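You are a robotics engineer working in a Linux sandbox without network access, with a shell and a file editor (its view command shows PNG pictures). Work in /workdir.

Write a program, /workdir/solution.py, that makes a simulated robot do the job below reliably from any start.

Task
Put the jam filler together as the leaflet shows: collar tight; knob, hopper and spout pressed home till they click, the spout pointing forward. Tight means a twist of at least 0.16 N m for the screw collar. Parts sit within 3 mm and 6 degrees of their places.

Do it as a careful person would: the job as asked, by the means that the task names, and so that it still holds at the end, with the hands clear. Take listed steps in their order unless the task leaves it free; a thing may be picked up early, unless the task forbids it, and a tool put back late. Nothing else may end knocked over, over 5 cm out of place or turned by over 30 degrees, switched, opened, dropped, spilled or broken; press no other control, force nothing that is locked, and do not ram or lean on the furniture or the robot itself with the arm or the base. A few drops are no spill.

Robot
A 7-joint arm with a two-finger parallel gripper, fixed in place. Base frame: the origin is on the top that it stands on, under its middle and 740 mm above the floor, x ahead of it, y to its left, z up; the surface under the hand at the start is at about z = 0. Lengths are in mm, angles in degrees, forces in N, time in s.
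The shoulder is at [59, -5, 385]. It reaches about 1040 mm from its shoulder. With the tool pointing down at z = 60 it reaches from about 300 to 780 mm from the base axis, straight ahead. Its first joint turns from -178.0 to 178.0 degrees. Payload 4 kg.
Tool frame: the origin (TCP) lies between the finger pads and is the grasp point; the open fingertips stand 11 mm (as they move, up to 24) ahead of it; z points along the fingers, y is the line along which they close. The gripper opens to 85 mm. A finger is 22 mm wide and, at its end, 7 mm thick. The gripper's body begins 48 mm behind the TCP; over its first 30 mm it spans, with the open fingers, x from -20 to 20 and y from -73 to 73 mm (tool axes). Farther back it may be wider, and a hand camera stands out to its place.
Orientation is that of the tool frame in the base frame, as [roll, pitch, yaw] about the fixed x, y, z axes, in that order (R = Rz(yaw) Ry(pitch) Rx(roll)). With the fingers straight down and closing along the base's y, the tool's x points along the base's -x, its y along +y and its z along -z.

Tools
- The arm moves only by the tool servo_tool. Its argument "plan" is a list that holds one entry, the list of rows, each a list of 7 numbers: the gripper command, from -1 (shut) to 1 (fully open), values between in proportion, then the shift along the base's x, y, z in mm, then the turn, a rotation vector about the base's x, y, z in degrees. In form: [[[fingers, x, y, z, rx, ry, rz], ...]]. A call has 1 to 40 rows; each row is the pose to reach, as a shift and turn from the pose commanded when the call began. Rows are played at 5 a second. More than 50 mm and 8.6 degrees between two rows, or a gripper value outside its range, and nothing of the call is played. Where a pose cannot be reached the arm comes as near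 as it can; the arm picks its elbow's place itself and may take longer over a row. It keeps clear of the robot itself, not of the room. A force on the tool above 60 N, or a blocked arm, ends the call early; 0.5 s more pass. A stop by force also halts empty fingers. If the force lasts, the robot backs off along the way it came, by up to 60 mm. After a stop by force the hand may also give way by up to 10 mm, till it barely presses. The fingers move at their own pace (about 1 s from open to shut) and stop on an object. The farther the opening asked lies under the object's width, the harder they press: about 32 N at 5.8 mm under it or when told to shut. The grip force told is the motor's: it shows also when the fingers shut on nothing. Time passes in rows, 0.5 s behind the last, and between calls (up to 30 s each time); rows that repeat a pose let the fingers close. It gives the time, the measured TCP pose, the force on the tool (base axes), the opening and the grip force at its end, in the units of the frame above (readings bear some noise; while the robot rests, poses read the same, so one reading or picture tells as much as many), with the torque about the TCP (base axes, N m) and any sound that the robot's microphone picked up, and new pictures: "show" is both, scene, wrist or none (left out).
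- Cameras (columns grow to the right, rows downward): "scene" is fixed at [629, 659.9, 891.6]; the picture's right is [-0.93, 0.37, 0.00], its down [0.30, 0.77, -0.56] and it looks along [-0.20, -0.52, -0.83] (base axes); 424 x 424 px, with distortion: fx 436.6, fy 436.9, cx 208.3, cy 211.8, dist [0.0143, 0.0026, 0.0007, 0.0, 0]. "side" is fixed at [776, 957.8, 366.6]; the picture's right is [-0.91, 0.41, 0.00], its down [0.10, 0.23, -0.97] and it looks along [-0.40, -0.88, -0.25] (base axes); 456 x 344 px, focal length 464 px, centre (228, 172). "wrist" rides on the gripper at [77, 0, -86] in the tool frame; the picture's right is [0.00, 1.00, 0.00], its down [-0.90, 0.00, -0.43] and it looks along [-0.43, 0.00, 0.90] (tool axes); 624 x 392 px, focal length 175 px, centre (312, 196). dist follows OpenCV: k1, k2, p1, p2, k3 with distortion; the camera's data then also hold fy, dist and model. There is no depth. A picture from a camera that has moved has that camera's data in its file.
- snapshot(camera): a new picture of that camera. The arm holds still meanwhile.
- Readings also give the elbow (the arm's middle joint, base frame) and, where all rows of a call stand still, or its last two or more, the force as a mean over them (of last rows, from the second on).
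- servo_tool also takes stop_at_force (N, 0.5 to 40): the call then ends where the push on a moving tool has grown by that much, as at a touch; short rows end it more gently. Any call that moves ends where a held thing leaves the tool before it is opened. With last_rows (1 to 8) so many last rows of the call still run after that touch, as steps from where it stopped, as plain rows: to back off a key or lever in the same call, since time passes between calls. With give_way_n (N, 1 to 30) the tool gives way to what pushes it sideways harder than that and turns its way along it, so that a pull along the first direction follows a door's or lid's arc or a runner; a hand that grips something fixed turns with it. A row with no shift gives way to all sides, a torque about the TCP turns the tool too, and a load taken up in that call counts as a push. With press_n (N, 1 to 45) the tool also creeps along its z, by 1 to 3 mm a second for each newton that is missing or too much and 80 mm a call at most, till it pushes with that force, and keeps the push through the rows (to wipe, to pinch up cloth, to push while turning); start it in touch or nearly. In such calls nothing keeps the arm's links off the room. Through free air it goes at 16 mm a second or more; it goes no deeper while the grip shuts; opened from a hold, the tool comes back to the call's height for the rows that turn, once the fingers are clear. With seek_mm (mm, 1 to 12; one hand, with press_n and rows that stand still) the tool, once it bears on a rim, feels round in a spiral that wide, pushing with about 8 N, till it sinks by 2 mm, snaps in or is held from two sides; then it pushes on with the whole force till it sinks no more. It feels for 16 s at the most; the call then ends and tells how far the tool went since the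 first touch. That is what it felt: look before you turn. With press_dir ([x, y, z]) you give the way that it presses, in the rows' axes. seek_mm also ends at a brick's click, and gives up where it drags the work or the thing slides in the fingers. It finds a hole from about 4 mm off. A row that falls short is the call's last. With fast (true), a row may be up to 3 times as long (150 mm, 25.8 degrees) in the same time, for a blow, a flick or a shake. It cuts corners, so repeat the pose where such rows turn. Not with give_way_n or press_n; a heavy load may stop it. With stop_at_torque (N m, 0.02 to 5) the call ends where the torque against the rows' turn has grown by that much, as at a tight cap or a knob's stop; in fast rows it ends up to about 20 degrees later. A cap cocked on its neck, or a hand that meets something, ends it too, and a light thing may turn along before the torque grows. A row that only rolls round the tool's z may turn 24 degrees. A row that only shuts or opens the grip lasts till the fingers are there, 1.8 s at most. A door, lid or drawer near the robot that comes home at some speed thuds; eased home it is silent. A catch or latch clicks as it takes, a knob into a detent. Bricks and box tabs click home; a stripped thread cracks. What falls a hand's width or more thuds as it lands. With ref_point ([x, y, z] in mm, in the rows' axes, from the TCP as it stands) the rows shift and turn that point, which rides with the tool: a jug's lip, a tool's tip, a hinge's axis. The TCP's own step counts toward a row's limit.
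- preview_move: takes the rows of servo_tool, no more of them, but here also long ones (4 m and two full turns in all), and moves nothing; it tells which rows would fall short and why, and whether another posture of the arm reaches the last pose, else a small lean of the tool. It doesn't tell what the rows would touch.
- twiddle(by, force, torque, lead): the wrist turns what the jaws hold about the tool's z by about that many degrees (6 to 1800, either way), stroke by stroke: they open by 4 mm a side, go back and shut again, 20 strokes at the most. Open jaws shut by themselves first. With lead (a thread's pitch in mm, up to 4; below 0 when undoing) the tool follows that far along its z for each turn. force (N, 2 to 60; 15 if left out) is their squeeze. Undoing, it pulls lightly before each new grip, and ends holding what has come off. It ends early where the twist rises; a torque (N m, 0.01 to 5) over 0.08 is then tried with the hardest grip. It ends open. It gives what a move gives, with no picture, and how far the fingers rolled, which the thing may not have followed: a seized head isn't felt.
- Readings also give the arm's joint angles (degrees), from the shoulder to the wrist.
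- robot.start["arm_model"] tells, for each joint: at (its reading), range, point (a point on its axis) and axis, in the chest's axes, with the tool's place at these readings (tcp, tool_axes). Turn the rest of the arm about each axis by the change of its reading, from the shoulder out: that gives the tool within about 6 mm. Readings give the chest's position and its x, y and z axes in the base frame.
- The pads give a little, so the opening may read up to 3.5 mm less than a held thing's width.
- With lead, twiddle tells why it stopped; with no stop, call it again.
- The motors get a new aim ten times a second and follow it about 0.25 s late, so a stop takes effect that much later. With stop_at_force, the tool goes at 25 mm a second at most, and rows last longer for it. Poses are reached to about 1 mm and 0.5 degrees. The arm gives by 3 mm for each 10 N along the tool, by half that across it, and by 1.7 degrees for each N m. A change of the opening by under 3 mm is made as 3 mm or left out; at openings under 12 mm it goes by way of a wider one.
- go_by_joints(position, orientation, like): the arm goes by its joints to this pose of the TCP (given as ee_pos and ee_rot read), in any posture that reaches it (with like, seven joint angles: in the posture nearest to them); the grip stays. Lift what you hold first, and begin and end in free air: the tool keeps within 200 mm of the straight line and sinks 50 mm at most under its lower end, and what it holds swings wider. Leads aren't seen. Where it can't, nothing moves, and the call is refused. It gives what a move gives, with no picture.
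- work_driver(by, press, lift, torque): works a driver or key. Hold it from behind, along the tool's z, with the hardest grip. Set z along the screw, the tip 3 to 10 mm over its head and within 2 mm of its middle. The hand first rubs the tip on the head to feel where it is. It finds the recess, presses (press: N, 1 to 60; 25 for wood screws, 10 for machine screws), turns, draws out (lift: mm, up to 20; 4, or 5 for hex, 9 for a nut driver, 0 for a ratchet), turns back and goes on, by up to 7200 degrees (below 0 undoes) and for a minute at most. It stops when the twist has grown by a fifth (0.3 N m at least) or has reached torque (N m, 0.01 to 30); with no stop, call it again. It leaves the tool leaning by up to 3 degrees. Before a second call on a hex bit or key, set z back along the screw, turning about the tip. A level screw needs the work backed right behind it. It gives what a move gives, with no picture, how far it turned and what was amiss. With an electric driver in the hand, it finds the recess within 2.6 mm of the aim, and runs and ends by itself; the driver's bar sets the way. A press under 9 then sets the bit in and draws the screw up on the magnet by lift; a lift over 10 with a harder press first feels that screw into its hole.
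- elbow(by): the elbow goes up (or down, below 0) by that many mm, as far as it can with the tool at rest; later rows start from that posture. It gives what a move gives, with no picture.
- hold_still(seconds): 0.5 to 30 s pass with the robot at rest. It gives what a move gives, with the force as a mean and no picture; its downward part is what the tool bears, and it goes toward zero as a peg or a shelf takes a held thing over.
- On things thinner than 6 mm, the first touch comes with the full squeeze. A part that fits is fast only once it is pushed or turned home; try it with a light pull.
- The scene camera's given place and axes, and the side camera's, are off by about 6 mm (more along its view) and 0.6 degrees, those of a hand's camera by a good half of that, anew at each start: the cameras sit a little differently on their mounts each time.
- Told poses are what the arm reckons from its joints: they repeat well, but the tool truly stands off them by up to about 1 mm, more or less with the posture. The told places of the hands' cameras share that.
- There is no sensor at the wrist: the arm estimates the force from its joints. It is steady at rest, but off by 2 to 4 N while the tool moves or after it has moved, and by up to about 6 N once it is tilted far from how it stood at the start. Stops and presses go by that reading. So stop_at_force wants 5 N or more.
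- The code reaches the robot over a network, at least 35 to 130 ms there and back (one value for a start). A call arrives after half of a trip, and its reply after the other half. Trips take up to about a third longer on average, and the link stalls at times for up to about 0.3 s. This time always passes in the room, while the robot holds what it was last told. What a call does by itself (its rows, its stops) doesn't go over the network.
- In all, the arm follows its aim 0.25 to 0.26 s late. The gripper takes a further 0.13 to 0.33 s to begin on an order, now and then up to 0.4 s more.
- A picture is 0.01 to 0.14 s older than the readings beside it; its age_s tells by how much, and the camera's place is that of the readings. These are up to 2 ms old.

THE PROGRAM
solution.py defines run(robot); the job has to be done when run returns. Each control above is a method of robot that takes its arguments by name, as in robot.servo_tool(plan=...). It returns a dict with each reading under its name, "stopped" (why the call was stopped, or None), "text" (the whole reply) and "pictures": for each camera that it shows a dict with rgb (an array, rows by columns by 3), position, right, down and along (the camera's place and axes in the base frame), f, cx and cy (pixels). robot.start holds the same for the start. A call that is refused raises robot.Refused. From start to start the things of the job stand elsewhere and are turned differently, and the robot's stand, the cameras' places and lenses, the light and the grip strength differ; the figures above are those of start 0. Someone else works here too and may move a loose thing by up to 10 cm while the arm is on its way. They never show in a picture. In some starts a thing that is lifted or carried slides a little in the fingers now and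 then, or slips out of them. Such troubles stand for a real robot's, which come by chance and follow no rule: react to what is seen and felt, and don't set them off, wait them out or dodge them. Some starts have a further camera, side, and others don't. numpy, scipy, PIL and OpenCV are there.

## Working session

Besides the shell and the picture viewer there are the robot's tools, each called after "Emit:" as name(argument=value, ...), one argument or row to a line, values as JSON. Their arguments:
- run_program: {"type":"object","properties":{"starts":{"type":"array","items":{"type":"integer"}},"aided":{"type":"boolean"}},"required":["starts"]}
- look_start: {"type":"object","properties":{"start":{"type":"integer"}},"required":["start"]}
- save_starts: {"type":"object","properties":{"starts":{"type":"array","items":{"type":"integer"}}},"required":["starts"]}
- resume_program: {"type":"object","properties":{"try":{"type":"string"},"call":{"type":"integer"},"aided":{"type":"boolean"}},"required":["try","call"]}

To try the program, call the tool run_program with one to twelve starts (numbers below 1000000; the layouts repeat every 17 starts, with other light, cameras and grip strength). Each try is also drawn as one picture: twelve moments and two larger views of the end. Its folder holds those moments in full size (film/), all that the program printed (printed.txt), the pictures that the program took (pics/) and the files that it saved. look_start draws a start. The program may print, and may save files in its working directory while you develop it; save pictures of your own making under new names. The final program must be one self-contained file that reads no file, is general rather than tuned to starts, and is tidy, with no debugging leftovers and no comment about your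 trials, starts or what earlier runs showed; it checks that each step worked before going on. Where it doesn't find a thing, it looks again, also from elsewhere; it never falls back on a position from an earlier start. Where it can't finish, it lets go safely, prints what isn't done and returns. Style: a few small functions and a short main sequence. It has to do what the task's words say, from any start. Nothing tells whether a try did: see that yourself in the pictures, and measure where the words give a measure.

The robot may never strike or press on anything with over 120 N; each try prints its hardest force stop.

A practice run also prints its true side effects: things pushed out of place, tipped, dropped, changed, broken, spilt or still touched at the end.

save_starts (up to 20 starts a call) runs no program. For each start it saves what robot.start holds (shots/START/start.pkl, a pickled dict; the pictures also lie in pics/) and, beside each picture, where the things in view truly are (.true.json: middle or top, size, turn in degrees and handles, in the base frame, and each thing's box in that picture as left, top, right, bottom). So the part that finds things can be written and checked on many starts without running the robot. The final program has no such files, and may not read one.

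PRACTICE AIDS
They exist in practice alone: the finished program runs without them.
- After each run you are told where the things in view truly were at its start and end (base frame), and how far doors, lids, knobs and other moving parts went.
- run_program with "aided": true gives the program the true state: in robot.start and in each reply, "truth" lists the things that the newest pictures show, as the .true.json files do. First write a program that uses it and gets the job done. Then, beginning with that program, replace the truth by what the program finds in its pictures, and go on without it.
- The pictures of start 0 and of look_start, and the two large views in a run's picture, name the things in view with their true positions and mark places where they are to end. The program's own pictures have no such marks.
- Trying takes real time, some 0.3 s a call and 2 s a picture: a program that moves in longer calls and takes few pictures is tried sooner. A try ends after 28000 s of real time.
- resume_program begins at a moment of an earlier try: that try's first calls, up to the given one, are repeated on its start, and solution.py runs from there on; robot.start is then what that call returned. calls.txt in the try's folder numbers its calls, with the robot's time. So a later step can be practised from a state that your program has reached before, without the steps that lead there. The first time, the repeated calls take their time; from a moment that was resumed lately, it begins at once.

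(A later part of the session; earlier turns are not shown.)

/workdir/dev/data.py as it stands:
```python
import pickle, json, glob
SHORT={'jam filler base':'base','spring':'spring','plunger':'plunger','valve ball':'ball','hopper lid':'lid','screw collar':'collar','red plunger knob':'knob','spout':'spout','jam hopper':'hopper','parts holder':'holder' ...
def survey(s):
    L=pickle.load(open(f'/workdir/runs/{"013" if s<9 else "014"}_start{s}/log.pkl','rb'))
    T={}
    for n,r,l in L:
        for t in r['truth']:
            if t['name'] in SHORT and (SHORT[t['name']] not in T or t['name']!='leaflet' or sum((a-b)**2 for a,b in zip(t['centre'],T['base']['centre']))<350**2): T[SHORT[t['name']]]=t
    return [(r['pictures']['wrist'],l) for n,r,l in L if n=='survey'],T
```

```bash
cd /workdir && cat src/d_scene.py src/f_plan.py
```

```text
# ---------------------------------------------------------------- the scene

def find_leaflet(points):
    """The leaning sheet on which most of the points above the top lie and the wall behind it, as shapes with frames."""
    points, best = points[(points[:, 2] > 20) & (points[:, 2] < 280)], []
    for yaw in range(0, 360, 2):
        axes = turn(yaw * Z) @ turn(63 * X)
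        offsets = points @ axes[:, 2]
        near = abs(offsets[:, None] - offsets) < 5
        if len(points) and near.sum(1).max() > len(best):
            best, frame = points[near[near.sum(1).argmax()]], pose(axes=axes)
    if len(best) < 12:
        return []
    across, _, offset = to_local(frame, best).T
    foot = np.array([across.mean(), -offset.mean() * frame[2, 2] / frame[2, 1], offset.mean()])
    middle, upright = to_world(frame, foot + 149 * Y), frame[:3, :3] @ turn(-63 * X)
    return [(Shape("grey", (0, 0, 0), blocks=[(500, 152, -250, 2)]), moved(frame, middle)),
            (Shape("grey", (0, 0, 0), blocks=[(900, 200, 0, 900)]), pose(middle * [1, 1, 0] + upright @ (310 * Y), upright))]


def find_clutter(views, centre):
    """Points in the space that the brown things of the neighbouring job may take up. Tall ones may overhang their foot."""
    steps, heights = np.arange(-650, 651, 9), np.arange(8, 121, 14)
    grid = np.stack(np.meshgrid(steps, steps, heights), -1).reshape(len(steps), -1, 3) + centre * [1, 1, 0]
    brown = sum(view.sample(cv2.morphologyEx(view.paint("brown"), cv2.MORPH_CLOSE, np.ones((9, 9))), grid) for view in views)
    sight = sum(view.sample(view.free, grid) for view in views)
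    through = sum(view.sample(cv2.erode(view.paint("pale"), np.ones((7, 7))), grid) for view in views)
    taken = np.logical_and.accumulate(((brown > 0.55 * sight) & (sight > 1.5) & (through < 0.5)).reshape(len(steps), len(steps), -1), 2)
    tall = cv2.dilate(taken[..., 4].astype(np.uint8), cv2.getStructuringElement(cv2.MORPH_ELLIPSE, (5, 5))) > 0
    return grid[(taken | tall[..., None]).reshape(sight.shape)]


class Scene:
    """What is known to stand on the top: the job's things by name, and others to keep clear of."""

    def __init__(self):
        self.frames, self.fitted, self.views = {}, set(), []
        self.others, self.clutter = STAND, cKDTree(np.zeros((1, 3)))

    def things(self, but=()):
        return [(SHAPES[name], frame) for name, frame in self.frames.items() if name not in but] + self.others

    def clearance(self, points, but=(), most=40):
        """How far each point is from the nearest thing, up to most."""
        flat = points.reshape(-1, 3)
        room = np.minimum(self.clutter.query(flat, distance_upper_bound=most + 6)[0] - 6, most)
        for shape, frame in self.things(but):
            local = to_local(frame, flat)
            near = ((local > shape.skin.min(0) - most) & (local < shape.skin.max(0) + most)).all(1)
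            if near.any():
                room[near] = np.minimum(room[near], shape.distance(local[near]))
        return room.reshape(points.shape[:-1])

    def level(self, places):
        """The height of the top, or of the plate that lies on it, at each place."""
        height = np.zeros(len(places))
        for name in {"base", "holder"} & set(self.frames):
            local = abs(to_local(self.frames[name], places))
            for x, y, _, top in SHAPES[name].blocks:
                height[(local[:, 0] < x) & (local[:, 1] < y)] = top
        return height

    def bare(self, places):
        """Whether the top showed bare at each of a 2D array of places."""
        return np.max([view.sample(view.paint("pale"), places * [1, 1, 0]) for view in self.views], 0) > 0.5

    def unexplained(self, views, name):
        """The views without what is known to be something other than the named part."""
        pieces = [to_world(frame, piece) for shape, frame in self.things([name, "holder"])
                  for piece in shape.pieces if piece[:, 2].max() > 10.5 or not shape.blocks or shape.colour == "grey"]
        views = [view.without(pieces, 1) for view in views]
        for view in views:
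            view.free *= 1 - cv2.dilate(cv2.morphologyEx(view.paint("brown"), cv2.MORPH_OPEN, np.ones((2, 2))), np.ones((9, 9)))
            view.fields = {}
        return views


# ---------------------------------------------------------------- choosing poses

Grasp = namedtuple("Grasp", "tool width cost")  # the tool's pose is in the part's frame
Plan = namedtuple("Plan", "cost grasp goal")

# Where a part is pinched, the best first: the height on its axis, its width there, how far the fingertips
# reach past that point, and how far beside the pads' middle it lies. The hopper's 5 mm are its wall.
PINCHES = {
    "spring": [(30, 22.7, 7, 0), (28, 22.7, 2, 0), (18, 22.7, 6, 0)],
    "plunger": [(72, 10, 11, 0), (48, 10, 5, 0), (48, 10, 4, 6), (6, 25.6, 6, 0), (45, 10, 0, 0)],
    "collar": [(11, 48.8, 7, 0), (11, 48.8, 3, 0), (8.5, 48.8, 4, 6), (9, 48.8, 0, 0)],
    "knob": [(20, 38, 6, 0), (20, 38, 2, 0), (20, 38, 4, 6), (5, 20, 4, 6)],
    "ball": [(9, 18, 6.5, 0), (9, 18, 4, 0), (9, 18, 4, 5), (9, 18, 2, 0)],
    "hopper": [(88, 5, 10, 0), (95, 5, 3, 7), (10, 32, 7, 0)],
    "lid": [(29, 23.7, 12, 0), (29, 23.7, 7, 0), (29, 23.7, 2, 0)],
}
OPEN_BY, RELEASE_BY = 14, 8


def pinches(point, closing, width, depth, cost, aside=0, count=24):
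    """Grasps from all round that close along one line on a point."""
    approaches = turn(np.outer(np.arange(count) * 360 / count, closing)) @ (Z if abs(closing[2]) < 0.5 else X)
    return [Grasp(pose(point, np.c_[np.cross(y, z), y, z]) @ pose((x, 0, depth - fingertip(width))), width, cost)
            for z in approaches for y in (closing, -closing) for x in {aside, -aside}]


def spout_grasps():
    """Grasps on the hexagon, ranked by how much of it the pads cover, and others that serve only to move the spout."""
    for spin, height, depth in product(np.add.outer((0, 60, 120), (-6, 0, 6, 30)).flat, (20, 22, 25), (0, 1.5, 3, 4.5, 6)):
        closing, askew = turn(spin * Z) @ Y, abs((spin + 30) % 60 - 30)
        width = round(23 * np.cos(np.radians(askew)))
        halves = np.array([[side * out * np.cross(closing, Z) + z * Z for out in (0, 2, 4, 6) for z in range(18, 33)] for side in (-1, 1)])
        for grasp in pinches(height * Z, closing, width, depth, 0, count=48):
            x, _, z = to_local(grasp.tool, halves).T
            covered = ((abs(x) < 11) & (z < fingertip(width))).mean(0).min()
            if covered > 0.38:
                yield grasp._replace(cost=12 * (1 - covered) + askew % 30 / 15)
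    for depth in (5, 3.5, 2):
        yield from pinches(np.array([0, -4, 29]), Z, 58, depth + 2, 8 - depth / 2)
        for radius in (24, 36):
            yield from pinches(np.array([0, -radius, 54]), Z, 8, depth, 9 - depth / 2)
        for spin, height in product(range(0, 180, 15), (0, 3)):
            yield from pinches(height * Z, turn(spin * Z) @ Y, 14, depth + 1, 6 - depth / 2 - height / 3)


@cache
def grasps(name):
    """The ways to hold a part."""
    if name == "spout":
        return list(spout_grasps())
    return [grasp for rank, (height, width, depth, aside) in enumerate(PINCHES[name])
            for closing in turn(np.outer(np.arange(0, 180, 15), Z)) @ Y for offset in ((-43, 43) if width == 5 else (0,))
            for grasp in pinches(height * Z + offset * closing, closing, width, depth, 0.5 * rank, aside)]


def strain(scene, tools, width, opening, name):
    """How awkward each tool pose is for a grip of a width that opens so far; infinite where it can't be had."""
    cost, slack = np.full(len(tools), np.inf), posture(tools)[1]
    fingers = np.concatenate(finger_links(opening) + finger_links(width)[::5])
    possible = (slack > 0) & (tools[:, 2, 2] < -0.55) & ((tools[:, 2, :3] @ fingers.T).min(1) + tools[:, 2, 3] > 0.5)
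    if possible.any():
        near = scene.clearance(batch(tools[possible], fingers), [name], 20).min(1) - 1
        far = scene.clearance(batch(tools[possible], HAND_BODY), [name]).min(1) - 3
        cost[possible] = (15 / (slack[possible] + 3) + 4 * np.hypot(*tools[possible, :2, 2].T)
                          + 6 / np.maximum(near, 1e-6) + 30 / np.maximum(far, 1e-6))
    return np.where(cost < 60, cost, np.inf)


def picks(scene, name, frame):
    """The grasps by which a part can be taken where it lies, each with its cost, the easiest first."""
    found = []
    for width in {grasp.width for grasp in grasps(name)}:
        some = [grasp for grasp in grasps(name) if grasp.width == width]
        costs = strain(scene, frame @ np.array([grasp.tool for grasp in some]), width, width + OPEN_BY, name)
        hand = np.concatenate(finger_links(width + OPEN_BY) + finger_links(width + 7)[::5] + [HAND_BODY])
        found += [(cost + grasp.cost, grasp) for cost, grasp in zip(costs, some)
                  if cost < np.inf and SHAPES[name].distance(to_world(grasp.tool, hand)).min() > 1.5]
    return sorted(found, key=lambda item: item[0])


def best_plan(scene, name, frame, goals, goal_costs, tilt=56):
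    """The easiest grasp that takes a part from a frame to one of the goal frames with at most that tilt, or None."""
    plans, tried = [], set()
    for cost, grasp in picks(scene, name, frame):
        kind = tuple(grasp.tool[2].round(2)) if SHAPES[name].round else len(tried)
        if kind not in tried and len(tried) < 100 and (goals[:, 2, :3] @ grasp.tool[:3, 2]).min() < -np.cos(np.radians(tilt)):
            tried.add(kind)
            costs = cost + goal_costs + strain(scene, goals @ grasp.tool, grasp.width, grasp.width + RELEASE_BY, name)
            plans.append(Plan(costs.min(), grasp, goals[costs.argmin()]))
    return min((plan for plan in plans if plan.cost < np.inf), key=lambda plan: plan.cost, default=None)


def viewpoint(scene, arm, point, slant, earlier):
    """A tool pose from which the hand camera has a clear sight of a point, at a slant and unlike the earlier views."""
    azimuth, tools, costs = bearing(point - SHOULDER), [], []
    sights = turn([[0, 0, 0], [0, -22, 0], [45, -12, 0], [-45, -12, 0]]) @ Z
    for distance, lean, tilt, twist, aside in product((200, 250, 320), (-20, 0, 18, 36), (0, 18), range(-120, 121, 30), sights):
        axes = turn(turn(azimuth * Z) @ Y * -lean) @ hand_axes(azimuth + twist, tilt)
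        sight = axes @ aside
        tools.append(pose(point - distance * sight - axes @ CAMERA, axes))
        apart = min([angle_between(sight, point - view.eye) for view in earlier] + [45])
        costs.append(distance / 50 + (abs(angle_between(sight, -Z) - slant) - apart) / 6 + abs(twist - arm.twist) / 100)
    tools = np.array(tools)
    rays = np.linspace(point, batch(tools, CAMERA[None])[:, 0], 16, axis=1)[:, 3:]
    blocked = np.maximum(25 - scene.clearance(rays).min(1), 0)
    fingers = batch(tools, np.concatenate(finger_links(arm.gap))[::4])
    room = np.minimum(scene.clearance(fingers).min(1), fingers[..., 2].min(1) - 15)
    costs = costs + strain(scene, tools, arm.gap, arm.gap, None) + blocked / 6 + np.where(room < 25, np.inf, 0)
    if costs.min() == np.inf:
        raise Trouble("there is no room to look from")
    return tools[costs.argmin()]
```

```bash
cd /workdir && cat src/c_find.py src/b_vision.py
```

```text
# ---------------------------------------------------------------- finding parts

def batch(frames, points):
    """Points, one set for all frames or one for each, in the world."""
    return points @ frames[:, :3, :3].transpose(0, 2, 1) + frames[:, None, :3, 3]


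def edge_match(view, points, tangents, blur):
    """How well each row of outline points lies on the picture's edges, and how much of it is in sight."""
    pixels = view.project(points)
    du, dv = np.moveaxis(unit(view.project(points + tangents) - pixels), -1, 0)
    pixels = pixels.astype(np.float32)
    field, free = (cv2.remap(image, pixels, None, cv2.INTER_LINEAR) for image in (view.edges(blur), view.free))
    return (field[..., 0] * (dv * dv - du * du) - field[..., 1] * 2 * du * dv).mean(1), free.mean(1)


def paint_match(shape, frames, views):
    spots = batch(frames, shape.spots)
    painted = sum(view.sample(view.paint(shape.colour), spots).mean(1) for view in views)
    return painted / (sum(view.sample(view.free, spots).mean(1) for view in views) + 0.1)


def rough_match(shape, frames, views, blur):
    """The evidence for a shape at each of many frames."""
    matches = []
    for view in views:
        eyes = ((view.eye - frames[:, None, :3, 3]) @ frames[:, :3, :3])[:, 0] - shape.heart
        sketch = shape.sketches[(eyes @ DIRECTIONS.T).argmax(1)]
        matches.append(edge_match(view, batch(frames, sketch[:, 0]), sketch[:, 1] @ frames[:, :3, :3].transpose(0, 2, 1), blur))
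    match, sight = np.sum(matches, 0)
    return match / (sight + 0.15 * len(views)) * paint_match(shape, frames, views)


def nudged(shape, frames, steps):
    """Frames, or one frame, after a step each: a shift, and a turn about the shape's heart."""
    result = np.tile(np.eye(4), (len(steps), 1, 1))
    result[:, :3, :3] = turn(steps[:, 3:]) @ frames[..., :3, :3]
    result[:, :3, 3] = frames[..., :3, 3] + steps[:, :3] + (frames[..., :3, :3] - result[:, :3, :3]) @ shape.heart
    return result


def outline_in(view, shape, frame, covers):
    """The shape's outline as a view sees it, without what the covers (shape, frame) hide."""
    points, tangents = shape.outline(to_local(frame, view.eye))
    for cover, cover_frame in covers:
        seen = ~cover.hides(to_local(cover_frame, to_world(frame, points)), to_local(cover_frame, view.eye))
        points, tangents = points[seen], tangents[seen]
    return points, tangents


def in_sight(shape, frame, view, covers):
    """About what share of a shape's edges a view can show."""
    points = to_world(frame, outline_in(view, shape, frame, covers)[0])
    return view.sample(view.free, points[None]).sum() / len(shape.points) if len(points) else 0


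def fit(shape, frame, views, freedom, covers=(), stiffness=0):
    """The best frame nearby and its evidence. Each row of freedom is a likely step (shift, turn)."""
    random, spread, gone = np.random.default_rng(0), np.eye(len(freedom)), 0
    for blur in (2, 2, 1, 1, 1, 0.6, 0.6, 0.6, 0.6, 0.6, 0.6):
        draws = random.multivariate_normal(np.zeros(len(freedom)), spread, 30 * len(freedom))
        draws = np.r_[draws[:1] * 0, draws, -draws]
        frames, matches = nudged(shape, frame, draws @ freedom), [np.zeros((2, len(draws)))]
        for view in views:
            points, tangents = outline_in(view, shape, frame, covers)
            if len(points) > 8:
                matches.append(edge_match(view, batch(frames, points), tangents @ frames[:, :3, :3].transpose(0, 2, 1), blur))
        match, sight = np.sum(matches, 0)
        score = match / (sight[0] + 0.15 * len(views))
        best = draws[np.argsort(stiffness * ((gone + draws) ** 2).sum(1) - score)[:len(draws) // 8]]
        frame, gone = nudged(shape, frame, best.mean(0, keepdims=True) @ freedom)[0], gone + best.mean(0)
        spread = best.T @ best / len(best) + 0.1 * spread
    return frame, score[0] - stiffness * gone @ gone


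def refit(shape, frame, views, usual, unusual, covers=()):
    """Fits a thing that is expected at a frame. The unusual steps are taken only where they match clearly better."""
    near, far = fit(shape, frame, views, usual, covers, 0.02), fit(shape, frame, views, unusual, covers, 0.003)
    return far if far[1] > 1.2 * near[1] + 0.02 else near


def steps_of(shifts, turns=()):
    return np.array([[*shift, 0, 0, 0] for shift in shifts] + [[0, 0, 0, *swing] for swing in turns], float)


def freedom_of(shape, frame, resting):
    """The steps open to a part that rests on a level top, or that lies anyhow."""
    swing = np.degrees(3 / shape.size)
    steps = np.diag([3, 3, 3, swing, swing, swing])
    if resting:
        return steps[[0, 1] if shape.round and abs(frame[2, 2]) > 0.99 else [0, 1, 5]]
    return np.r_[steps[:3], np.c_[np.zeros((3, 3)), swing * frame[:3, :3].T][:2 if shape.round else 3]]


def rests(name, fallen):
    """For each way in which a part may rest, its frames at all headings, with its heart above the origin."""
    shape, ways = SHAPES[name], []
    for tilt, roll in USUAL_RESTS.get(name, [(0, 0)]) + FALLEN_RESTS.get(name, []) * fallen:
        axes = turn(tilt * Y) @ turn(roll * Z)
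        lowest = ((shape.pieces[-1] if name == "spout" else shape.skin) @ axes[2]).min()
        yaws = [0] if shape.round and tilt % 180 == 0 else np.arange(0, 360, 12 if shape.size < 100 else 6)
        ways.append(np.array([pose(-(a @ shape.heart) * [1, 1, 0] - lowest * Z, a) for a in turn(np.outer(yaws, Z)) @ axes]))
    return ways


# Tilt and roll of a part as it lies: the spout on either side or with its nozzle over the table's edge.
USUAL_RESTS = {"spout": [(90, 7), (90, 173), (90, 60), (90, 120)]}
FALLEN_RESTS = {"spring": [(90, 0)], "plunger": [(96, 0)], "collar": [(180, 0), (90, 0)], "knob": [(180, 0), (90, 0), (60, 0)],
                "hopper": [(180, 0), (90, 0)], "lid": [(180, 0), (130, 0)]}


def likely_places(shape, views, centre, reach):
    """Places near centre, first those where the pictures show the shape's colour or, for a grey one, edges."""
    steps = np.arange(-reach, reach + 1, np.clip(shape.size / 8, 3, 6))
    grid = np.stack(np.meshgrid(steps, steps, [0]), -1)[:, :, 0] + centre * [1, 1, 0]
    raised = grid + (shape.heart[2] if shape.round else 10) * Z
    clues = [np.linalg.norm(view.edges(0), axis=2) if shape.colour == "grey" else view.paint(shape.colour) for view in views]
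    clue = sum(view.sample(image, raised) for view, image in zip(views, clues))
    clue = clue / (sum(view.sample(view.free, raised) for view in views) + 0.15 * len(views))
    clue = cv2.GaussianBlur(clue, (0, 0), max(2, shape.size / 16))
    places = grid.reshape(-1, 3)[np.argsort(-clue.ravel())]
    return places[np.linalg.norm((places - centre)[:, :2], axis=1) < reach + 6]


def candidates(shape, attitudes, places, views):
    """The frames at which a shape's colour shows best, from all of its attitudes at the likeliest places."""
    frames = np.tile(attitudes[:, None], (1, min(len(places), 20000, 100000 // len(attitudes)), 1, 1))
    frames[..., :3, 3] += places[:frames.shape[1]]
    paint = np.minimum([paint_match(shape, some, views) for some in frames], 0.8)
    return frames.transpose(1, 0, 2, 3).reshape(-1, 4, 4)[np.argsort(-paint.T.ravel(), kind="stable")[:15000]]


def grounded(shape, frames, scene):
    """The frames, raised or lowered till a slender shape touches what it lies on. A pipe that hangs down doesn't count."""
    ends, radii = zip(*[end for a, b, r0, r1 in shape.cones + shape.cores for end in ((a, r0), (b, r1))])
    ends = batch(frames, np.array(ends))
    heights = ends[..., 2] - radii - scene.level(ends.reshape(-1, 3)).reshape(len(frames), -1)
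    hanging = (ends[..., 2].min(1, keepdims=True) < -15) & (np.array(radii) < 5)
    frames[:, 2, 3] -= np.where(hanging, np.inf, heights).min(1)
    return frames


def best_few(frames, scores, keep):
    """The frames with the best scores, but not all from one place."""
    order = np.argsort(-scores)[:6 * keep]
    crowd = np.tril(cdist(frames[order, :2, 3], frames[order, :2, 3]) < 80, -1).sum(1)
    return frames[order[np.argsort(-scores[order] / (1 + 2 * crowd / keep))[:keep]]]


def shortlist(shape, frames, views, scene, level):
    """Narrows many frames down to a few unlike ones, letting each wander, level or leaning, to where it matches better."""
    random, swing = np.random.default_rng(0), np.degrees(4 / shape.size)
    spread = np.array([2.5, 2.5, 0, 0, 0, swing] if level else [2.5, 2.5, 0, 1.5 * swing, 1.5 * swing, swing])
    scores = rough_match(shape, frames, views, 2)
    for keep, blur, reach in ((300, 2, 1), (150, 1.5, 1), (100, 1, 0.7), (70, 1, 0.7), (50, 1, 0.5), (40, 0.6, 0.4))[3 * level:]:
        frames = best_few(frames, scores, keep)
        steps = random.normal(size=(len(frames), (1000 if level else 3000) // keep, 6)) * spread * reach
        steps[:, 0] = 0
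        frames = nudged(shape, np.repeat(frames, steps.shape[1], 0), steps.reshape(-1, 6))
        frames = frames if level else grounded(shape, frames, scene)
        scores = rough_match(shape, frames, views, blur).reshape(steps.shape[:2])
        frames, scores = frames[np.arange(len(scores)) * steps.shape[1] + scores.argmax(1)], scores.max(1)
    marks, chosen = batch(frames, np.array([end for cone in shape.cones for end in cone[:2]] or shape.spots)), []
    for index in np.argsort(-scores):
        if all(np.linalg.norm(marks[index] - marks[other], axis=1).max() > 7 for other in chosen):
            chosen.append(index)
    return best_few(frames[chosen], scores[chosen], 3 if level else 4)


def over_the_edge(shape, frame, views):
    """How far the pictures agree that there is no top where a thing reaches under its level."""
    skin = to_world(frame, shape.skin)
    around = skin[skin[:, 2] < -6, None] + 14 * ring(Z, 6)
    if not len(around):
        return 1
    pale, sight = (sum(view.sample(image(view), around).mean() for view in views) for image in (lambda v: v.paint("pale"), lambda v: v.free))
    return min(1, 1.5 * (1 - pale / (sight + 0.1)))


def stands_out(shape, frame, views):
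    """How much of the glinting detail round a steel part is the part's own; about 1 where nearly all of it is."""
    if shape.colour != "steel":
        return 1
    pieces, detail = [to_world(frame, piece) for piece in shape.pieces], np.full(2, 1e-6)
    for view in views:
        scale = view.focal[0] / np.linalg.norm(view.eye - frame[:3, 3])
        detail += [(view.paint("steel") * (1 - view.without(pieces, int(margin * scale + 1.5)).free)).sum() for margin in (2, 22)]
    return np.clip((detail[0] / detail[1] - 0.35) / 0.4, 0.1, 1.2)


def likeness(shape, frame, views, scene):
    """How well all but the edges fits a part at a frame. The parts are laid out near the base."""
    away = np.linalg.norm((frame - scene.frames.get("base", frame))[:2, 3])
    return (paint_match(shape, frame[None], views)[0] * over_the_edge(shape, frame, views) * stands_out(shape, frame, views)
            * np.interp(away, (350, 430), (1, 0.5 if shape.colour in ("steel", "grey") else 1)))


def search(name, views, scene, centre, reach, fallen=False):
    """The frame in which a part most likely rests within reach of centre, and the evidence for it."""
    shape, views, found = SHAPES[name], scene.unexplained(views, name), []
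    places = likely_places(shape, views, centre, reach)
    places += np.outer(scene.level(places), Z) * (not shape.blocks)
    for way, attitudes in enumerate(rests(name, fallen)):
        level, trust = name != "spout", 1 if way < len(USUAL_RESTS.get(name, [0])) else 0.85
        for start in shortlist(shape, candidates(shape, attitudes, places, views), views, scene, level):
            frame, evidence = fit(shape, start, views, freedom_of(shape, start, level) / 2)
            if not level and abs((settled := grounded(shape, np.array([frame]), scene)[0]) - frame).max() < 3:
                frame = settled
            found.append((frame, trust * evidence * likeness(shape, frame, views, scene)))
    return max(found, key=itemgetter(1))


# ---------------------------------------------------------------- pictures

class View:
    """A picture with its camera's place. fix corrects that place (shift, turn, in the camera's axes)."""

    def __init__(self, picture, tool=None, gap=None, fix=np.zeros(6)):
        self.picture, self.rgb, self.tool, self.gap = picture, picture["rgb"], tool, gap
        self.focal = np.array([picture["f"], picture.get("fy", picture["f"])])
        self.middle = np.array([picture["cx"], picture["cy"]]) - 0.5
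        self.fields = {}
        self.correct(fix)

    def correct(self, fix):
        axes = np.c_[self.picture["right"], self.picture["down"], self.picture["along"]]
        self.eye, self.axes = self.picture["position"] + axes @ fix[:3], axes @ turn(fix[3:])
        self.free = np.ones(self.rgb.shape[:2], np.float32)
        if self.tool is not None:
            hand = finger_links(self.gap) + [bar((-38, -68), (38, -68), 40, 24)]
            self.free = self.without([to_world(self.tool, piece) for piece in hand], 2 if fix.any() else 8).free

    def without(self, pieces, margin=2):
        """The same view with convex pieces blotted out."""
        blot, view = np.zeros(self.free.shape, np.uint8), copy(self)
        for piece in pieces:
            ahead = piece[(piece - self.eye) @ self.axes[:, 2] > 10]
            if len(ahead):
                cv2.fillConvexPoly(blot, cv2.convexHull(self.project(ahead).round().astype(np.int32)), 1)
        view.free = self.free * (1 - cv2.dilate(blot, np.ones((2 * margin + 1,) * 2, np.uint8)))
        view.fields = {}
        return view

    def project(self, points):
        local = (points - self.eye) @ self.axes
        return self.middle + self.focal * local[..., :2] / np.maximum(local[..., 2:], 1)

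    def rays(self, pixels):
        return unit(np.c_[(pixels - self.middle) / self.focal, np.ones(len(pixels))] @ self.axes.T)

    def sample(self, image, points):
        """An image's values where a 2D array of points shows; 0 outside of the picture."""
        return cv2.remap(image, self.project(points).astype(np.float32), None, cv2.INTER_LINEAR)

    def edges(self, blur):
        """Edge strength times (cos, sin) of twice the edge normal's angle."""
        if blur not in self.fields:
            image = cv2.GaussianBlur(np.sqrt(self.rgb.astype(np.float32)), (0, 0), 0.6)
            dx, dy = cv2.Scharr(image, -1, 1, 0) / 32, cv2.Scharr(image, -1, 0, 1) / 32
            field = np.dstack([(dx * dx - dy * dy).mean(2), 2 * (dx * dy).mean(2)])
            strength = np.sqrt(np.linalg.norm(field, axis=2, keepdims=True)) + 1e-6
            field = field / strength / (strength + 0.5) * self.free[..., None]
            self.fields[blur] = cv2.GaussianBlur(field, (0, 0), blur) if blur else field
        return self.fields[blur]

    def paint(self, colour):
        """Where the picture has that colour."""
        if colour not in self.fields:
            image = cv2.GaussianBlur(self.rgb.astype(np.float32), (0, 0), 0.7) + 4
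            pale = image[(image.min(2) > 0.7 * image.max(2)) & (image.mean(2) > np.percentile(image.mean(2), 60))]
            r, g, b = cv2.split(image / np.median(pale, 0) if len(pale) else image / 160)
            most, least = np.maximum.reduce([r, g, b]), np.minimum.reduce([r, g, b])
            masks = {"red": (r > 1.6 * g) & (g < 1.35 * b), "yellow": (g > 1.6 * b) & (g > 0.7 * r) & (r > 0.3),
                     "brown": (r > 1.7 * b) & (g > 1.25 * b) & (g < 0.8 * r) & (g < 0.8),
                     "blue": b > 1.6 * r, "black": (most < 0.62) & (most < 1.6 * least), "grey": most < 1.6 * least,
                     "pale": (least > 0.6) & (most < 1.25 * least)}
            backdrop = cv2.medianBlur(self.rgb, 2 * int(2700 / max(self.eye[2], 150)) + 1)
            detail = abs(np.sqrt(self.rgb, dtype=np.float32) - np.sqrt(backdrop, dtype=np.float32)).mean(2)
            masks["steel"] = np.clip(cv2.GaussianBlur(detail * masks["grey"], (0, 0), 1) - 0.2, 0, 0.8)
            self.fields.update({name: (mask * self.free).astype(np.float32) for name, mask in masks.items()})
        return self.fields[colour]


def feature_matches(views):
    """For pairs of views, the pixels in which both show the same spot."""
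    sift, found, pairs = cv2.SIFT_create(contrastThreshold=0.012), [], []
    for view in views:
        keys, words = sift.detectAndCompute(cv2.cvtColor(view.rgb, cv2.COLOR_RGB2GRAY), view.free.astype(np.uint8))
        found.append((np.array([key.pt for key in keys]) - 0.25, words))
    for i, j in zip(*np.triu_indices(len(views), 1)):
        best = [(m.queryIdx, m.trainIdx) for m, n in cv2.BFMatcher().knnMatch(found[i][1], found[j][1], k=2)
                if m.distance < 0.75 * n.distance]
        if best and np.linalg.norm(views[i].eye - views[j].eye) > 40:
            first, second = np.array(best).T
            pairs.append((views[i], views[j], found[i][0][first], found[j][0][second]))
    return pairs


def triangulate(pairs, fix=np.zeros(6)):
    """Where the matched rays meet, by how many pixels they miss, and the sine between them."""
    rows = []
    for one, other, pixels, other_pixels in pairs:
        (p, a), (q, b) = [(v.eye + v.axes @ fix[:3], v.rays(uv) @ v.axes @ turn(fix[3:]).T @ v.axes.T)
                          for v, uv in ((one, pixels), (other, other_pixels))]
        normal, line = np.cross(a, b), unit(q - p)
        miss = one.focal[0] * (normal @ line) / np.sqrt((np.cross(a, line) ** 2 + np.cross(b, line) ** 2).sum(1))
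        depth = (np.cross(q - p, b) * normal).sum(1) / np.maximum((normal ** 2).sum(1), 1e-9)
        rows.append(np.c_[p + a * depth[:, None], np.where(depth > 80, miss, 99), np.linalg.norm(normal, axis=1)])
    rows = np.concatenate(rows)
    return rows[:, :3], rows[:, 3], rows[:, 4]


def calibrate(pairs):
    """The correction of the hand camera's place that makes matched rays meet, the top's spots at z = 0."""
    def misses(fix, good, on_top):
        points, miss, sine = triangulate(pairs, fix)
        return np.r_[miss[good], (points[:, 2] * sine)[on_top] * 0.3, fix / [4, 4, 4, 0.4, 0.4, 0.4] * 0.3]

    fix, levels = np.zeros(6), np.arange(-15, 15.1, 0.5)
    for limit, band in ((5, 8), (1.5, 4), (1, 2.5)):
        points, miss, sine = triangulate(pairs, fix)
        on_top = (abs(miss) < limit) & (sine > 0.15) & (abs(points[:, 2] - levels[:, None]) < band)
        fix = least_squares(misses, fix, loss="cauchy", f_scale=0.4, args=(abs(miss) < limit, on_top[on_top.sum(1).argmax()])).x
    return fix
```

```bash
cd /workdir && cat src/a_geometry.py; cat dev/hook.py dev/load.py dev/t18.py
```

```text
"""Puts the jam filler together: spring, plunger, collar, knob, spout, ball, hopper, lid.

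Lengths are in mm, angles in degrees, forces in N. A pose is a 4 x 4 matrix.
"""
from collections import namedtuple
from contextlib import suppress
from copy import copy
from functools import cache, cached_property
from itertools import islice, pairwise, product
from operator import itemgetter

import cv2
import numpy as np
from scipy.optimize import least_squares
from scipy.spatial import cKDTree
from scipy.spatial.distance import cdist
from scipy.spatial.transform import Rotation

X, Y, Z = np.eye(3)
SHOULDER = np.array([60.0, 0, 385])
UPPER_ARM, FOREARM, HAND = 421, 314, 310
REACH = 726  # from the shoulder to the wrist
CAMERA = np.array([77.0, 0, -86])  # in the tool frame


# ---------------------------------------------------------------- geometry

def unit(v):
    return v / np.maximum(np.linalg.norm(v, axis=-1, keepdims=True), 1e-9)


def wrap(angle):
    return (angle + 180) % 360 - 180


def bearing(v):
    return np.degrees(np.arctan2(v[1], v[0]))


def angle_between(a, b):
    return np.degrees(np.arccos(np.clip(unit(a) @ unit(b), -1, 1)))


def turn(rotation_vector):
    return Rotation.from_rotvec(rotation_vector, degrees=True).as_matrix()


def rotation_vector(matrix):
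    return Rotation.from_matrix(matrix).as_rotvec(degrees=True)


def pose(position=(0, 0, 0), axes=np.eye(3)):
    matrix = np.eye(4)
    matrix[:3, :3], matrix[:3, 3] = axes, position
    return matrix


def moved(frame, shift):
    return pose(frame[:3, 3] + shift, frame[:3, :3])


def to_world(frame, points):
    return np.asarray(points, float) @ frame[:3, :3].T + frame[:3, 3]


def to_local(frame, points):
    return (points - frame[:3, 3]) @ frame[:3, :3]


def spaced(a, b, step):
    """Points about step apart between a and b."""
    count = max(2, int(np.linalg.norm(b - a) / step))
    return a + np.outer((np.arange(count) + 0.5) / count, b - a)


def circle(radius, z, x=0.0, corners=None):
    """The sides of a level polygon, as pairs of points."""
    count = corners or int(np.clip(radius * 1.5, 12, 40))
    angles = np.linspace(0, 2 * np.pi, count + 1)
    radius = radius if corners else radius / np.cos(np.pi / count)
    points = np.c_[x + radius * np.sin(angles), radius * np.cos(angles), np.full(count + 1, z)]
    return list(zip(points, points[1:]))


def rectangle(x, y, z):
    points = np.array([[x, y, z], [-x, y, z], [-x, -y, z], [x, -y, z], [x, y, z]], float)
    return list(zip(points, points[1:]))


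def post(z0, z1, r0, r1=None, x=0.0):
    return np.array([x, 0.0, z0]), np.array([x, 0.0, z1]), r0, r1 or r0


def ring(axis, count):
    """Directions all round an axis."""
    return turn(np.outer(np.arange(count) * 360 / count, axis)) @ unit(np.cross(axis, [0.6, 0.5, 0.1]))


def tube(a, b, r0, r1):
    """Points all over a cone's side."""
    spokes = ring(unit(b - a), int(max(r0, r1) / 2) + 6)
    return np.concatenate([a + (b - a) * t + spokes * (r0 + (r1 - r0) * t)
                           for t in np.linspace(0, 1, int(np.linalg.norm(b - a) / 12) + 2)])


def slab(x, y, z0, z1):
    """Points along a block's level edges."""
    return np.concatenate([np.linspace(a, b, 12) for z in (z0, z1) for a, b in rectangle(x, y, z)])


def all_directions(count):
    z, angle = np.linspace(-1, 1, count + 2)[1:-1], np.arange(count) * 2.39996
    return np.c_[np.sqrt(1 - z * z) * np.cos(angle), np.sqrt(1 - z * z) * np.sin(angle), z]


DIRECTIONS = all_directions(300)


class Shape:
    """A rigid thing of cones (end, end, radius, radius) and blocks (half x, half y, z, z).

    Its sharp edges show in pictures. Cores are cones with no outline of their own, bores are hollow cones,
    spots are where its colour shows, and its heart is the point that it is looked at by.
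    """

    def __init__(self, colour, heart, cones=(), blocks=(), edges=(), cores=(), bores=(), spots=(), round=False):
        self.colour, self.heart, self.round = colour, np.array(heart, float), round
        self.cones, self.blocks, self.cores, self.bores = list(cones), list(blocks), list(cores), list(bores)
        runs = [spaced(a, b, 5) if np.linalg.norm(b - a) > 10 else [(a + b) / 2] for a, b in edges]
        self.points = np.concatenate(runs + [np.zeros((0, 3))])
        self.tangents = np.array([unit(b - a) for (a, b), run in zip(edges, runs) for _ in run]).reshape(-1, 3)
        self.spots = np.array(spots, float) if len(spots) else np.array([p for a, b, _, _ in self.cones + self.cores for p in spaced(a, b, 6)])
        self.pieces = [tube(*cone) for cone in self.cones + self.cores] + [slab(*block) for block in self.blocks]
        self.skin = np.concatenate(self.pieces)
        self.size = np.linalg.norm(self.skin - self.heart, axis=1).max()

    def distance(self, points):
        """Signed distance of points, in the thing's own frame, from its surface."""
        parts = []
        for a, b, r0, r1 in self.bores + self.cones + self.cores:
            length = np.linalg.norm(b - a)
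            along = (points - a) @ (b - a) / length
            across = np.sqrt(np.maximum(((points - a) ** 2).sum(-1) - along ** 2, 0))
            parts.append([across - r0 - (r1 - r0) * np.clip(along / length, 0, 1), abs(along - length / 2) - length / 2])
        for x, y, z0, z1 in self.blocks:
            parts.append([abs(points[..., 0]) - x, abs(points[..., 1]) - y, abs(points[..., 2] - (z0 + z1) / 2) - (z1 - z0) / 2])
        each = [np.linalg.norm(np.maximum(p, 0), axis=0) + np.minimum(np.max(p, 0), 0) for p in parts]
        return np.max([np.min(each[len(self.bores):], 0)] + [-hollow for hollow in each[:len(self.bores)]], 0)

    def outline(self, eye):
        """Points and tangents of the edges and silhouettes that face an eye."""
        points, tangents = [self.points], [self.tangents]
        for a, b, r0, r1 in self.cones:
            axis = unit(b - a)
            toward = eye - a - axis * ((eye - a) @ axis)
            slant = min(r0 / np.linalg.norm(toward), 1)
            for side in (-1, 1):
                out = unit(toward) * slant + side * np.cross(axis, unit(toward)) * np.sqrt(1 - slant ** 2)
                seen = max(np.linalg.norm(np.cross(axis, unit(eye - a))), 0.1)
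                points.append(spaced(a + r0 * out, b + r1 * out, 3 / seen))
                tangents.append(np.tile(unit(b - a + (r1 - r0) * out), (len(points[-1]), 1)))
        points, tangents = np.concatenate(points), np.concatenate(tangents)
        clear = ~self.hides(points, eye)
        return points[clear], tangents[clear]

    def hides(self, points, eye):
        steps = np.geomspace(1.5, 130, 18)[:, None, None]
        return (self.distance(points + steps * unit(eye - points)) < -0.4).any(0)

    @cached_property
    def sketches(self):
        """The outline from each of DIRECTIONS, thinned to 48 points and their tangents."""
        outlines = [np.array(self.outline(self.heart + 350 * direction)) for direction in DIRECTIONS]
        return np.array([o[:, np.linspace(0, o.shape[1] - 1, 48).round().astype(int)] for o in outlines], np.float32)


class Ball(Shape):
    def outline(self, eye):
        spokes = ring(unit(eye - self.heart), 24)
        return self.heart + self.heart[2] * spokes, np.cross(unit(eye - self.heart), spokes)


def lathe(colour, *posts, rings, cores=(), bores=(), spots=()):
    """A turned part, from posts (z, z, radius[, radius]) and the rings (radius, z) that show on it."""
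    cones, cores, bores = ([post(*size) for size in sizes] for sizes in (posts, cores, bores))
    return Shape(colour, (0, 0, posts[-1][1] / 2), cones, cores=cores, bores=bores, spots=spots, round=True,
                 edges=[side for size in rings for side in circle(*size)])


def spout_shape():
    bend = np.array([[0, 0, 33], [0, 0, 44], [0, -2.9, 51.1], [0, -10, 54], [0, -35, 54], [0, -64.5, 54]], float)
    radii = [4, 4, 4, 4, 4, 2.3]
    low, high = circle(11.4, 17.3, corners=6), circle(11.4, 33, corners=6)
    return Shape("steel", (0, 0, 25), [post(0, 17, 7)] + list(zip(bend, bend[1:], radii, radii[1:])), cores=[post(17, 33, 10.3)],
                 edges=circle(6.5, 0.6) + low + high + [(a[0], b[0]) for a, b in zip(low, high)])


def base_shape():
    mouths = [(23, 60, -56), (17, 60, -56), (18.5, 105, 24), (14.5, 105, 24), (12, 60, 72), (7.7, 60, 72)]
    return Shape("red", (0, 0, 10), [post(44, 60, 23, x=-56), post(44, 105, 18.5, x=24), post(44, 60, 12, x=72)],
                 [(100, 60, 0, 10), (90, 26.5, 10, 44)],
                 rectangle(100, 60, 0) + rectangle(100, 60, 9) + rectangle(90, 26.5, 44)
                 + [side for mouth in mouths for side in circle(*mouth)],
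                 bores=[post(26, 99, 17, x=-56), post(45, 150, 14.3, x=24), post(44, 99, 7.5, x=72)],
                 spots=[(x, y, 10) for x in range(-90, 91, 30) for y in (-50, 50)])


def holder_shape():
    return Shape("blue", (0, 0, 10), blocks=[(32, 115, 0, 10)], edges=rectangle(32, 115, 10) + rectangle(32, 115, 0),
                 spots=[(x, y, 10) for x in (-22, 22) for y in range(-100, 101, 40)])


SHAPES = {
    "base": base_shape(),
    "holder": holder_shape(),
    "spring": lathe("steel", (0, 36, 11.3), rings=[(11, 0.5), (11, 35.5)]),
    "plunger": lathe("grey", (0, 12, 12.8), (12, 84, 5), rings=[(12.7, 0), (12.7, 12.3), (4.2, 83.5)]),
    "collar": lathe("black", (0, 17, 24.3), rings=[(24, 1.2), (23.4, 17), (5.8, 17)], spots=13 * ring(Z, 8) + 11 * Z),
    "knob": lathe("red", (0, 15, 10), (15, 25, 18.7), rings=[(5, 0), (10, 0), (18.7, 15), (18.3, 25)], cores=[(25, 28, 17, 6)]),
    "spout": spout_shape(),
    "ball": Ball("yellow", (0, 0, 9), [post(0, 9, 5, 9), post(9, 18, 9, 5)], round=True),
    "hopper": lathe("grey", (0, 24, 16), (24, 46, 17, 44.5), (46, 100, 44.5),
                    rings=[(44.5, 100), (41, 100), (44.5, 46)], bores=[(46, 150, 41)], spots=32 * ring(Z, 10) + 65 * Z),
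    "lid": lathe("red", (0, 7, 39), (7, 11, 46), (11, 27, 8), (27, 34, 12), rings=[(45.5, 7), (45.5, 11), (12, 34)]),
}

# The robot's pedestal, column and pole.
STAND = [(Shape("black", (0, 0, 50), blocks=[(115, 182, 0, 100)]), pose((15, 52, 0))),
         (Shape("grey", (0, 0, 260), [post(100, 430, 55)]), pose((60, 0, 0))),
         (Shape("black", (0, 0, 500), [post(100, 900, 35)]), pose((-50, 180, 0)))]


# ---------------------------------------------------------------- the hand

def fingertip(gap):
    """How far the fingertips stand ahead of the TCP at an opening."""
    return np.sqrt(57 ** 2 - (gap / 2 - 5.9) ** 2) - 32.7


def bar(start, end, thickness, half_width):
    """Points along a link that runs from start to end in the tool's y-z plane."""
    a, b = np.array([0, *start], float), np.array([0, *end], float)
    across = np.cross(X, unit(b - a)) * thickness / 2
    line = np.linspace(a, b, int(np.linalg.norm(b - a) / 9) + 2)
    return np.concatenate([line + s * across + x * half_width * X for s in (-1, 1) for x in (-1, 0, 1)])


def finger_links(gap):
    """The convex pieces of both fingers, in the tool frame."""
    y, z = gap / 2, fingertip(gap)
    pieces = [bar((y + 3.5, z), (y + 3.5, z - 37.5), 7, 11),
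              bar((y + 10, z - 7), (y + 10, z - 40), 7, 8),
              bar((y + 3, z - 46), (y + 30, z - 46), 13, 13.5),
              bar((y + 7, z - 46), (13, -84), 12, 19.5),
              bar((y + 25, z - 46), (56 + gap / 8, -84), 13, 13.5)]
    return pieces + [piece * [1, -1, 1] for piece in pieces]


def hand_body():
    """Points on the palm, the wrist and the cameras, in the tool frame."""
    rings = [side[0] for z in range(-80, -340, -28) for side in circle(42 if z > -200 else 50, z, corners=10)]
    boxes = [bar((-30, -63), (30, -63), 30, 20), bar((-18, -95), (18, -95), 36, 21) + 83 * X,
             bar((-18, -100), (18, -100), 40, 9) - 44 * X, bar((-48, -148), (48, -148), 36, 28) + 68 * X]
    return np.concatenate([rings] + boxes)


HAND_BODY = hand_body()


# ======================= development hooks (not part of the final file)
import pickle as _pk, time as _time, traceback as _tb
_SHORT={'jam filler base':'base','spring':'spring','plunger':'plunger','valve ball':'ball','hopper lid':'lid','screw collar':'collar','red plunger knob':'knob','spout':'spout','jam hopper':'hopper','parts holder':'holder'}
_S=dict(truth={},log=[],calls=0,t0=_time.time(),arm=None,scene=None,looks=0)
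def note(kind,name,frame,value,before=None,text=''):
    sk=SHAPES[name].skin; w=to_world(frame,sk); c=to_world(frame,(sk.min(0)+sk.max(0))/2); t=_S['truth'].get(name); e=''
    if t is not None and kind in('survey','close','wider','refit','held','hover','seated'):
        e=f"err {(c-t['centre']).round(1)} tilt {angle_between(frame[:3,2],Z):.0f}/{t['tilt']}"+(f" yaw {wrap(bearing(frame[:3,0])-t['yaw']):.1f}" if name in('base','spout') else '')
    elif kind in('survey','close','wider','refit','held','hover','seated'): e=f"at {c.round(1)} tilt {angle_between(frame[:3,2],Z):.0f}"
    if before is not None: e+=f" d {(c-to_world(before,(sk.min(0)+sk.max(0))/2)).round(1)}"
    print(f"{_S['calls']:3d} {_time.time()-_S['t0']:3.0f}s {kind} {name} {value:.2f} {e} {text}".replace('\n',' | '),flush=True)
    a,sc=_S['arm'],_S['scene']
    _S['log'].append(('note',dict(kind=kind,name=name,frame=frame,value=value,before=before,call=_S['calls'],frames=dict(sc.frames),fitted=list(sc.fitted),held=a.held,hold=a.hold,fix=a.fix,truth=dict(_S['truth']))))
class _Robot:
    def __init__(s,r): s.r=r; s.start=r.start; s.Refused=r.Refused
    def __getattr__(s,k):
        def f(**kw):
            r=getattr(s.r,k)(**kw); _S['calls']+=1
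            for t in r.get('truth') or []:
                if t['name'] in _SHORT: _S['truth'][_SHORT[t['name']]]=t
            a=_S['arm']
            if k=='snapshot': _S['log'].append(('look',dict(picture=r['pictures'][kw['camera']],tool=a.tool,gap=a.gap,call=_S['calls'],truth=dict(_S['truth']))))
            else:
                _S['log'].append(('move',dict(call=_S['calls'],reply={x:y for x,y in r.items() if x not in('truth','pictures')},kw={x:y for x,y in kw.items() if x!='plan'},truth=dict(_S['truth']))))
                h=[l for l in r['text'].split('\n') if l.startswith('heard')]
                if h or (r['stopped'] and 'as was asked' not in r['stopped'] and k!='twiddle'): print(f"{_S['calls']:3d}      *",h,r['stopped'],r['ee_pos'],r['finger_gap'],flush=True)
            return r
        return f
_Arm,_Scene,_run,_persist=Arm,Scene,run,persist
class Arm(_Arm):
    def __init__(s,r): _S['arm']=s; super().__init__(r)
class Scene(_Scene):
    def __init__(s): _S['scene']=s; super().__init__()
_aim=aim; _rng=np.random.default_rng(); _once=set()
def aim(arm,scene,name):
    if name in DROP and ('drop',name) not in _once:
        _once.add(('drop',name)); goal=moved(seat_tool(arm,scene,name),(SEATS[name].mouth-SEATS[name].free+55)*Z); u=_rng.uniform(.1,.6)
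        a,b=polar(arm.tool,arm.twist),polar(goal); c=a+(b-a)*u; c[2]=max(b[2],a[2])
        arm.travel(from_polar(c),scene); arm.held=None; arm.grip(arm.gap+12); arm.note(arm.robot.hold_still(seconds=2)); print('DROPPED',name,'from',(arm.tool@arm.hold)[:3,3].round())
        raise Lost('dropped on purpose')
    tool=_aim(arm,scene,name)
    if OFFSET and name not in _once:
        _once.add(name); d=turn(_rng.uniform(0,360)*Z)@X*OFFSET; print('   0 offset',d.round(1)); return moved(tool,d)
    return tool
def _state():
    a,sc=_S['arm'],_S['scene']
    return dict(call=_S['calls'],fix=a.fix,opening=a.opening,clicked=a.clicked,frames=dict(sc.frames),fitted=list(sc.fitted),others=[(s.blocks,f) for s,f in sc.others[3:]],clutter=sc.clutter.data,truth=dict(_S['truth']))
def persist(step,arm,scene,name):
    print(f"--- {_S['calls']} {step.__name__} {name}",flush=True)
    if step is install: _S['log'].append(('state',dict(step=(step.__name__,name),**_state())))
    return _persist(step,arm,scene,name)
def _restore(arm,scene,log,st):
    arm.fix,arm.opening,arm.clicked=st['fix'],st['opening'],st['clicked']; scene.frames,scene.fitted=dict(st['frames']),set(st['fitted'])
    scene.others=STAND+[(Shape('grey',(0,0,0),blocks=b),f) for b,f in st['others']]; scene.clutter=cKDTree(st['clutter']); _S['calls']=st['call']; _S['truth']=dict(st['truth'])
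    scene.views=[View(d['picture'],d['tool'],d['gap'],arm.fix) for k,d in log if k=='look'][:7]
def run(robot):
    global TRIES
    TRIES=min(TRIES,DEV_TRIES)
    if RESUME:
        log=_pk.load(open(f'/workdir/runs/{RESUME[0]}/log.pkl','rb')); st=[d for k,d in log if k=='state' and d['call']==RESUME[1]][0]
        _S['log']=[e for e in log if e[1]['call']<=RESUME[1] and not (e[0]=='state' and e[1]['call']==RESUME[1])]
        del STEPS[:[n for s,n in STEPS].index(st['step'][1])]
        STEPS.insert(0,(lambda arm,scene,name:_restore(arm,scene,log,st),'base'))
    if UNTIL: STEPS[:]=[(s,n) for s,n in STEPS if n=='base' or n in UNTIL]
    import sys,io
    out=sys.stdout; sys.stdout=f=open('trace.txt','w')
    try: _run(_Robot(robot))
    except Exception: print(_tb.format_exc())
    finally:
        _pk.dump(_S['log'],open('log.pkl','wb')); f.close(); sys.stdout=out
        print(''.join(l[:150].rstrip()+'\n' for l in open('trace.txt') if not l.strip()[:1].isdigit() and not l.startswith('---'))[-700:])
import sys,glob,pickle,time
sys.path.insert(0,'/workdir/dev')
from data import *
from u import montage
for f in sorted(glob.glob('/workdir/src/*.py')): exec(compile(open(f).read(),f,'exec'))
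def toolof(l): return pose(l['ee_pos'],Rotation.from_euler('xyz',l['ee_rot'],degrees=True).as_matrix())
def draw(view,items,c,half=60,n=300):
    import u
    p=dict(rgb=view.rgb,position=view.eye,right=view.axes[:,0],down=view.axes[:,1],along=view.axes[:,2],f=view.focal[0],cx=view.middle[0]+.5,cy=view.middle[1]+.5)
    v=u.virt(p,c,half,n); im=v['rgb'].copy()
    for k,(sh,T) in enumerate(items):
        P,_=sh.outline(to_local(T,view.eye))
        for q in u.proj(v,to_world(T,P)): cv2.circle(im,(int(q[0]*8),int(q[1]*8)),6,[(0,255,0),(255,0,255),(255,255,0)][k%3],-1,cv2.LINE_AA,3)
    return im
_NOTES=[]
def note(*a,**k): pass
def runlog(r): return pickle.load(open(sorted(glob.glob(f"/workdir/runs/{r}*/log.pkl"),key=len)[0],'rb'))
def looks(L): return [d for k,d in L if k=='look']
def notes(L,*kinds): return [d for k,d in L if k=='note' and (not kinds or d['kind'] in kinds)]
def viewof(d,fix): return View(d['picture'],d['tool'],d['gap'],fix)
def mid(n,F):
    sk=SHAPES[n].skin; return to_world(F,(sk.min(0)+sk.max(0))/2)
np.set_printoptions(precision=2,suppress=True,linewidth=170)
def goodfix(r):
    import os
    f=glob.glob(f'/workdir/runs/{r}*/')[0]+'fix.npy'
    if not os.path.exists(f): np.save(f,calibrate(feature_matches([viewof(d,np.zeros(6)) for d in looks(runlog(r))[:11]])))
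    return np.load(f)
def logscene(L,n):
    st=[d for k,d in L if k=='state']; sc=Scene(); sc.frames=dict(n['frames']); sc.fitted=set(n['fitted'])
    if st: sc.others=STAND+[(Shape('grey',(0,0,0),blocks=b),F) for b,F in st[0]['others']]; sc.clutter=cKDTree(st[0]['clutter'])
    return sc
# print moves: python dev/t18.py run from to
exec(open('/workdir/dev/load.py').read())
for k,d in runlog(sys.argv[1]):
    if k=='move' and int(sys.argv[2])<=d['call']<=int(sys.argv[3]):
        p=d['reply']; T=toolof(p); ex=[l for l in p['text'].split('\n') if not l.startswith(('clock','ee_','ft_','finger_gap','grip_f','joint','elbow','chest','mean force'))]
        print(d['call'],np.round(p['ee_pos']),np.round(p['ee_rot']),np.round(p['joint angles']),p['finger_gap'],np.ravel(posture(T[None])).round(),' '.join(ex)[:170])
```

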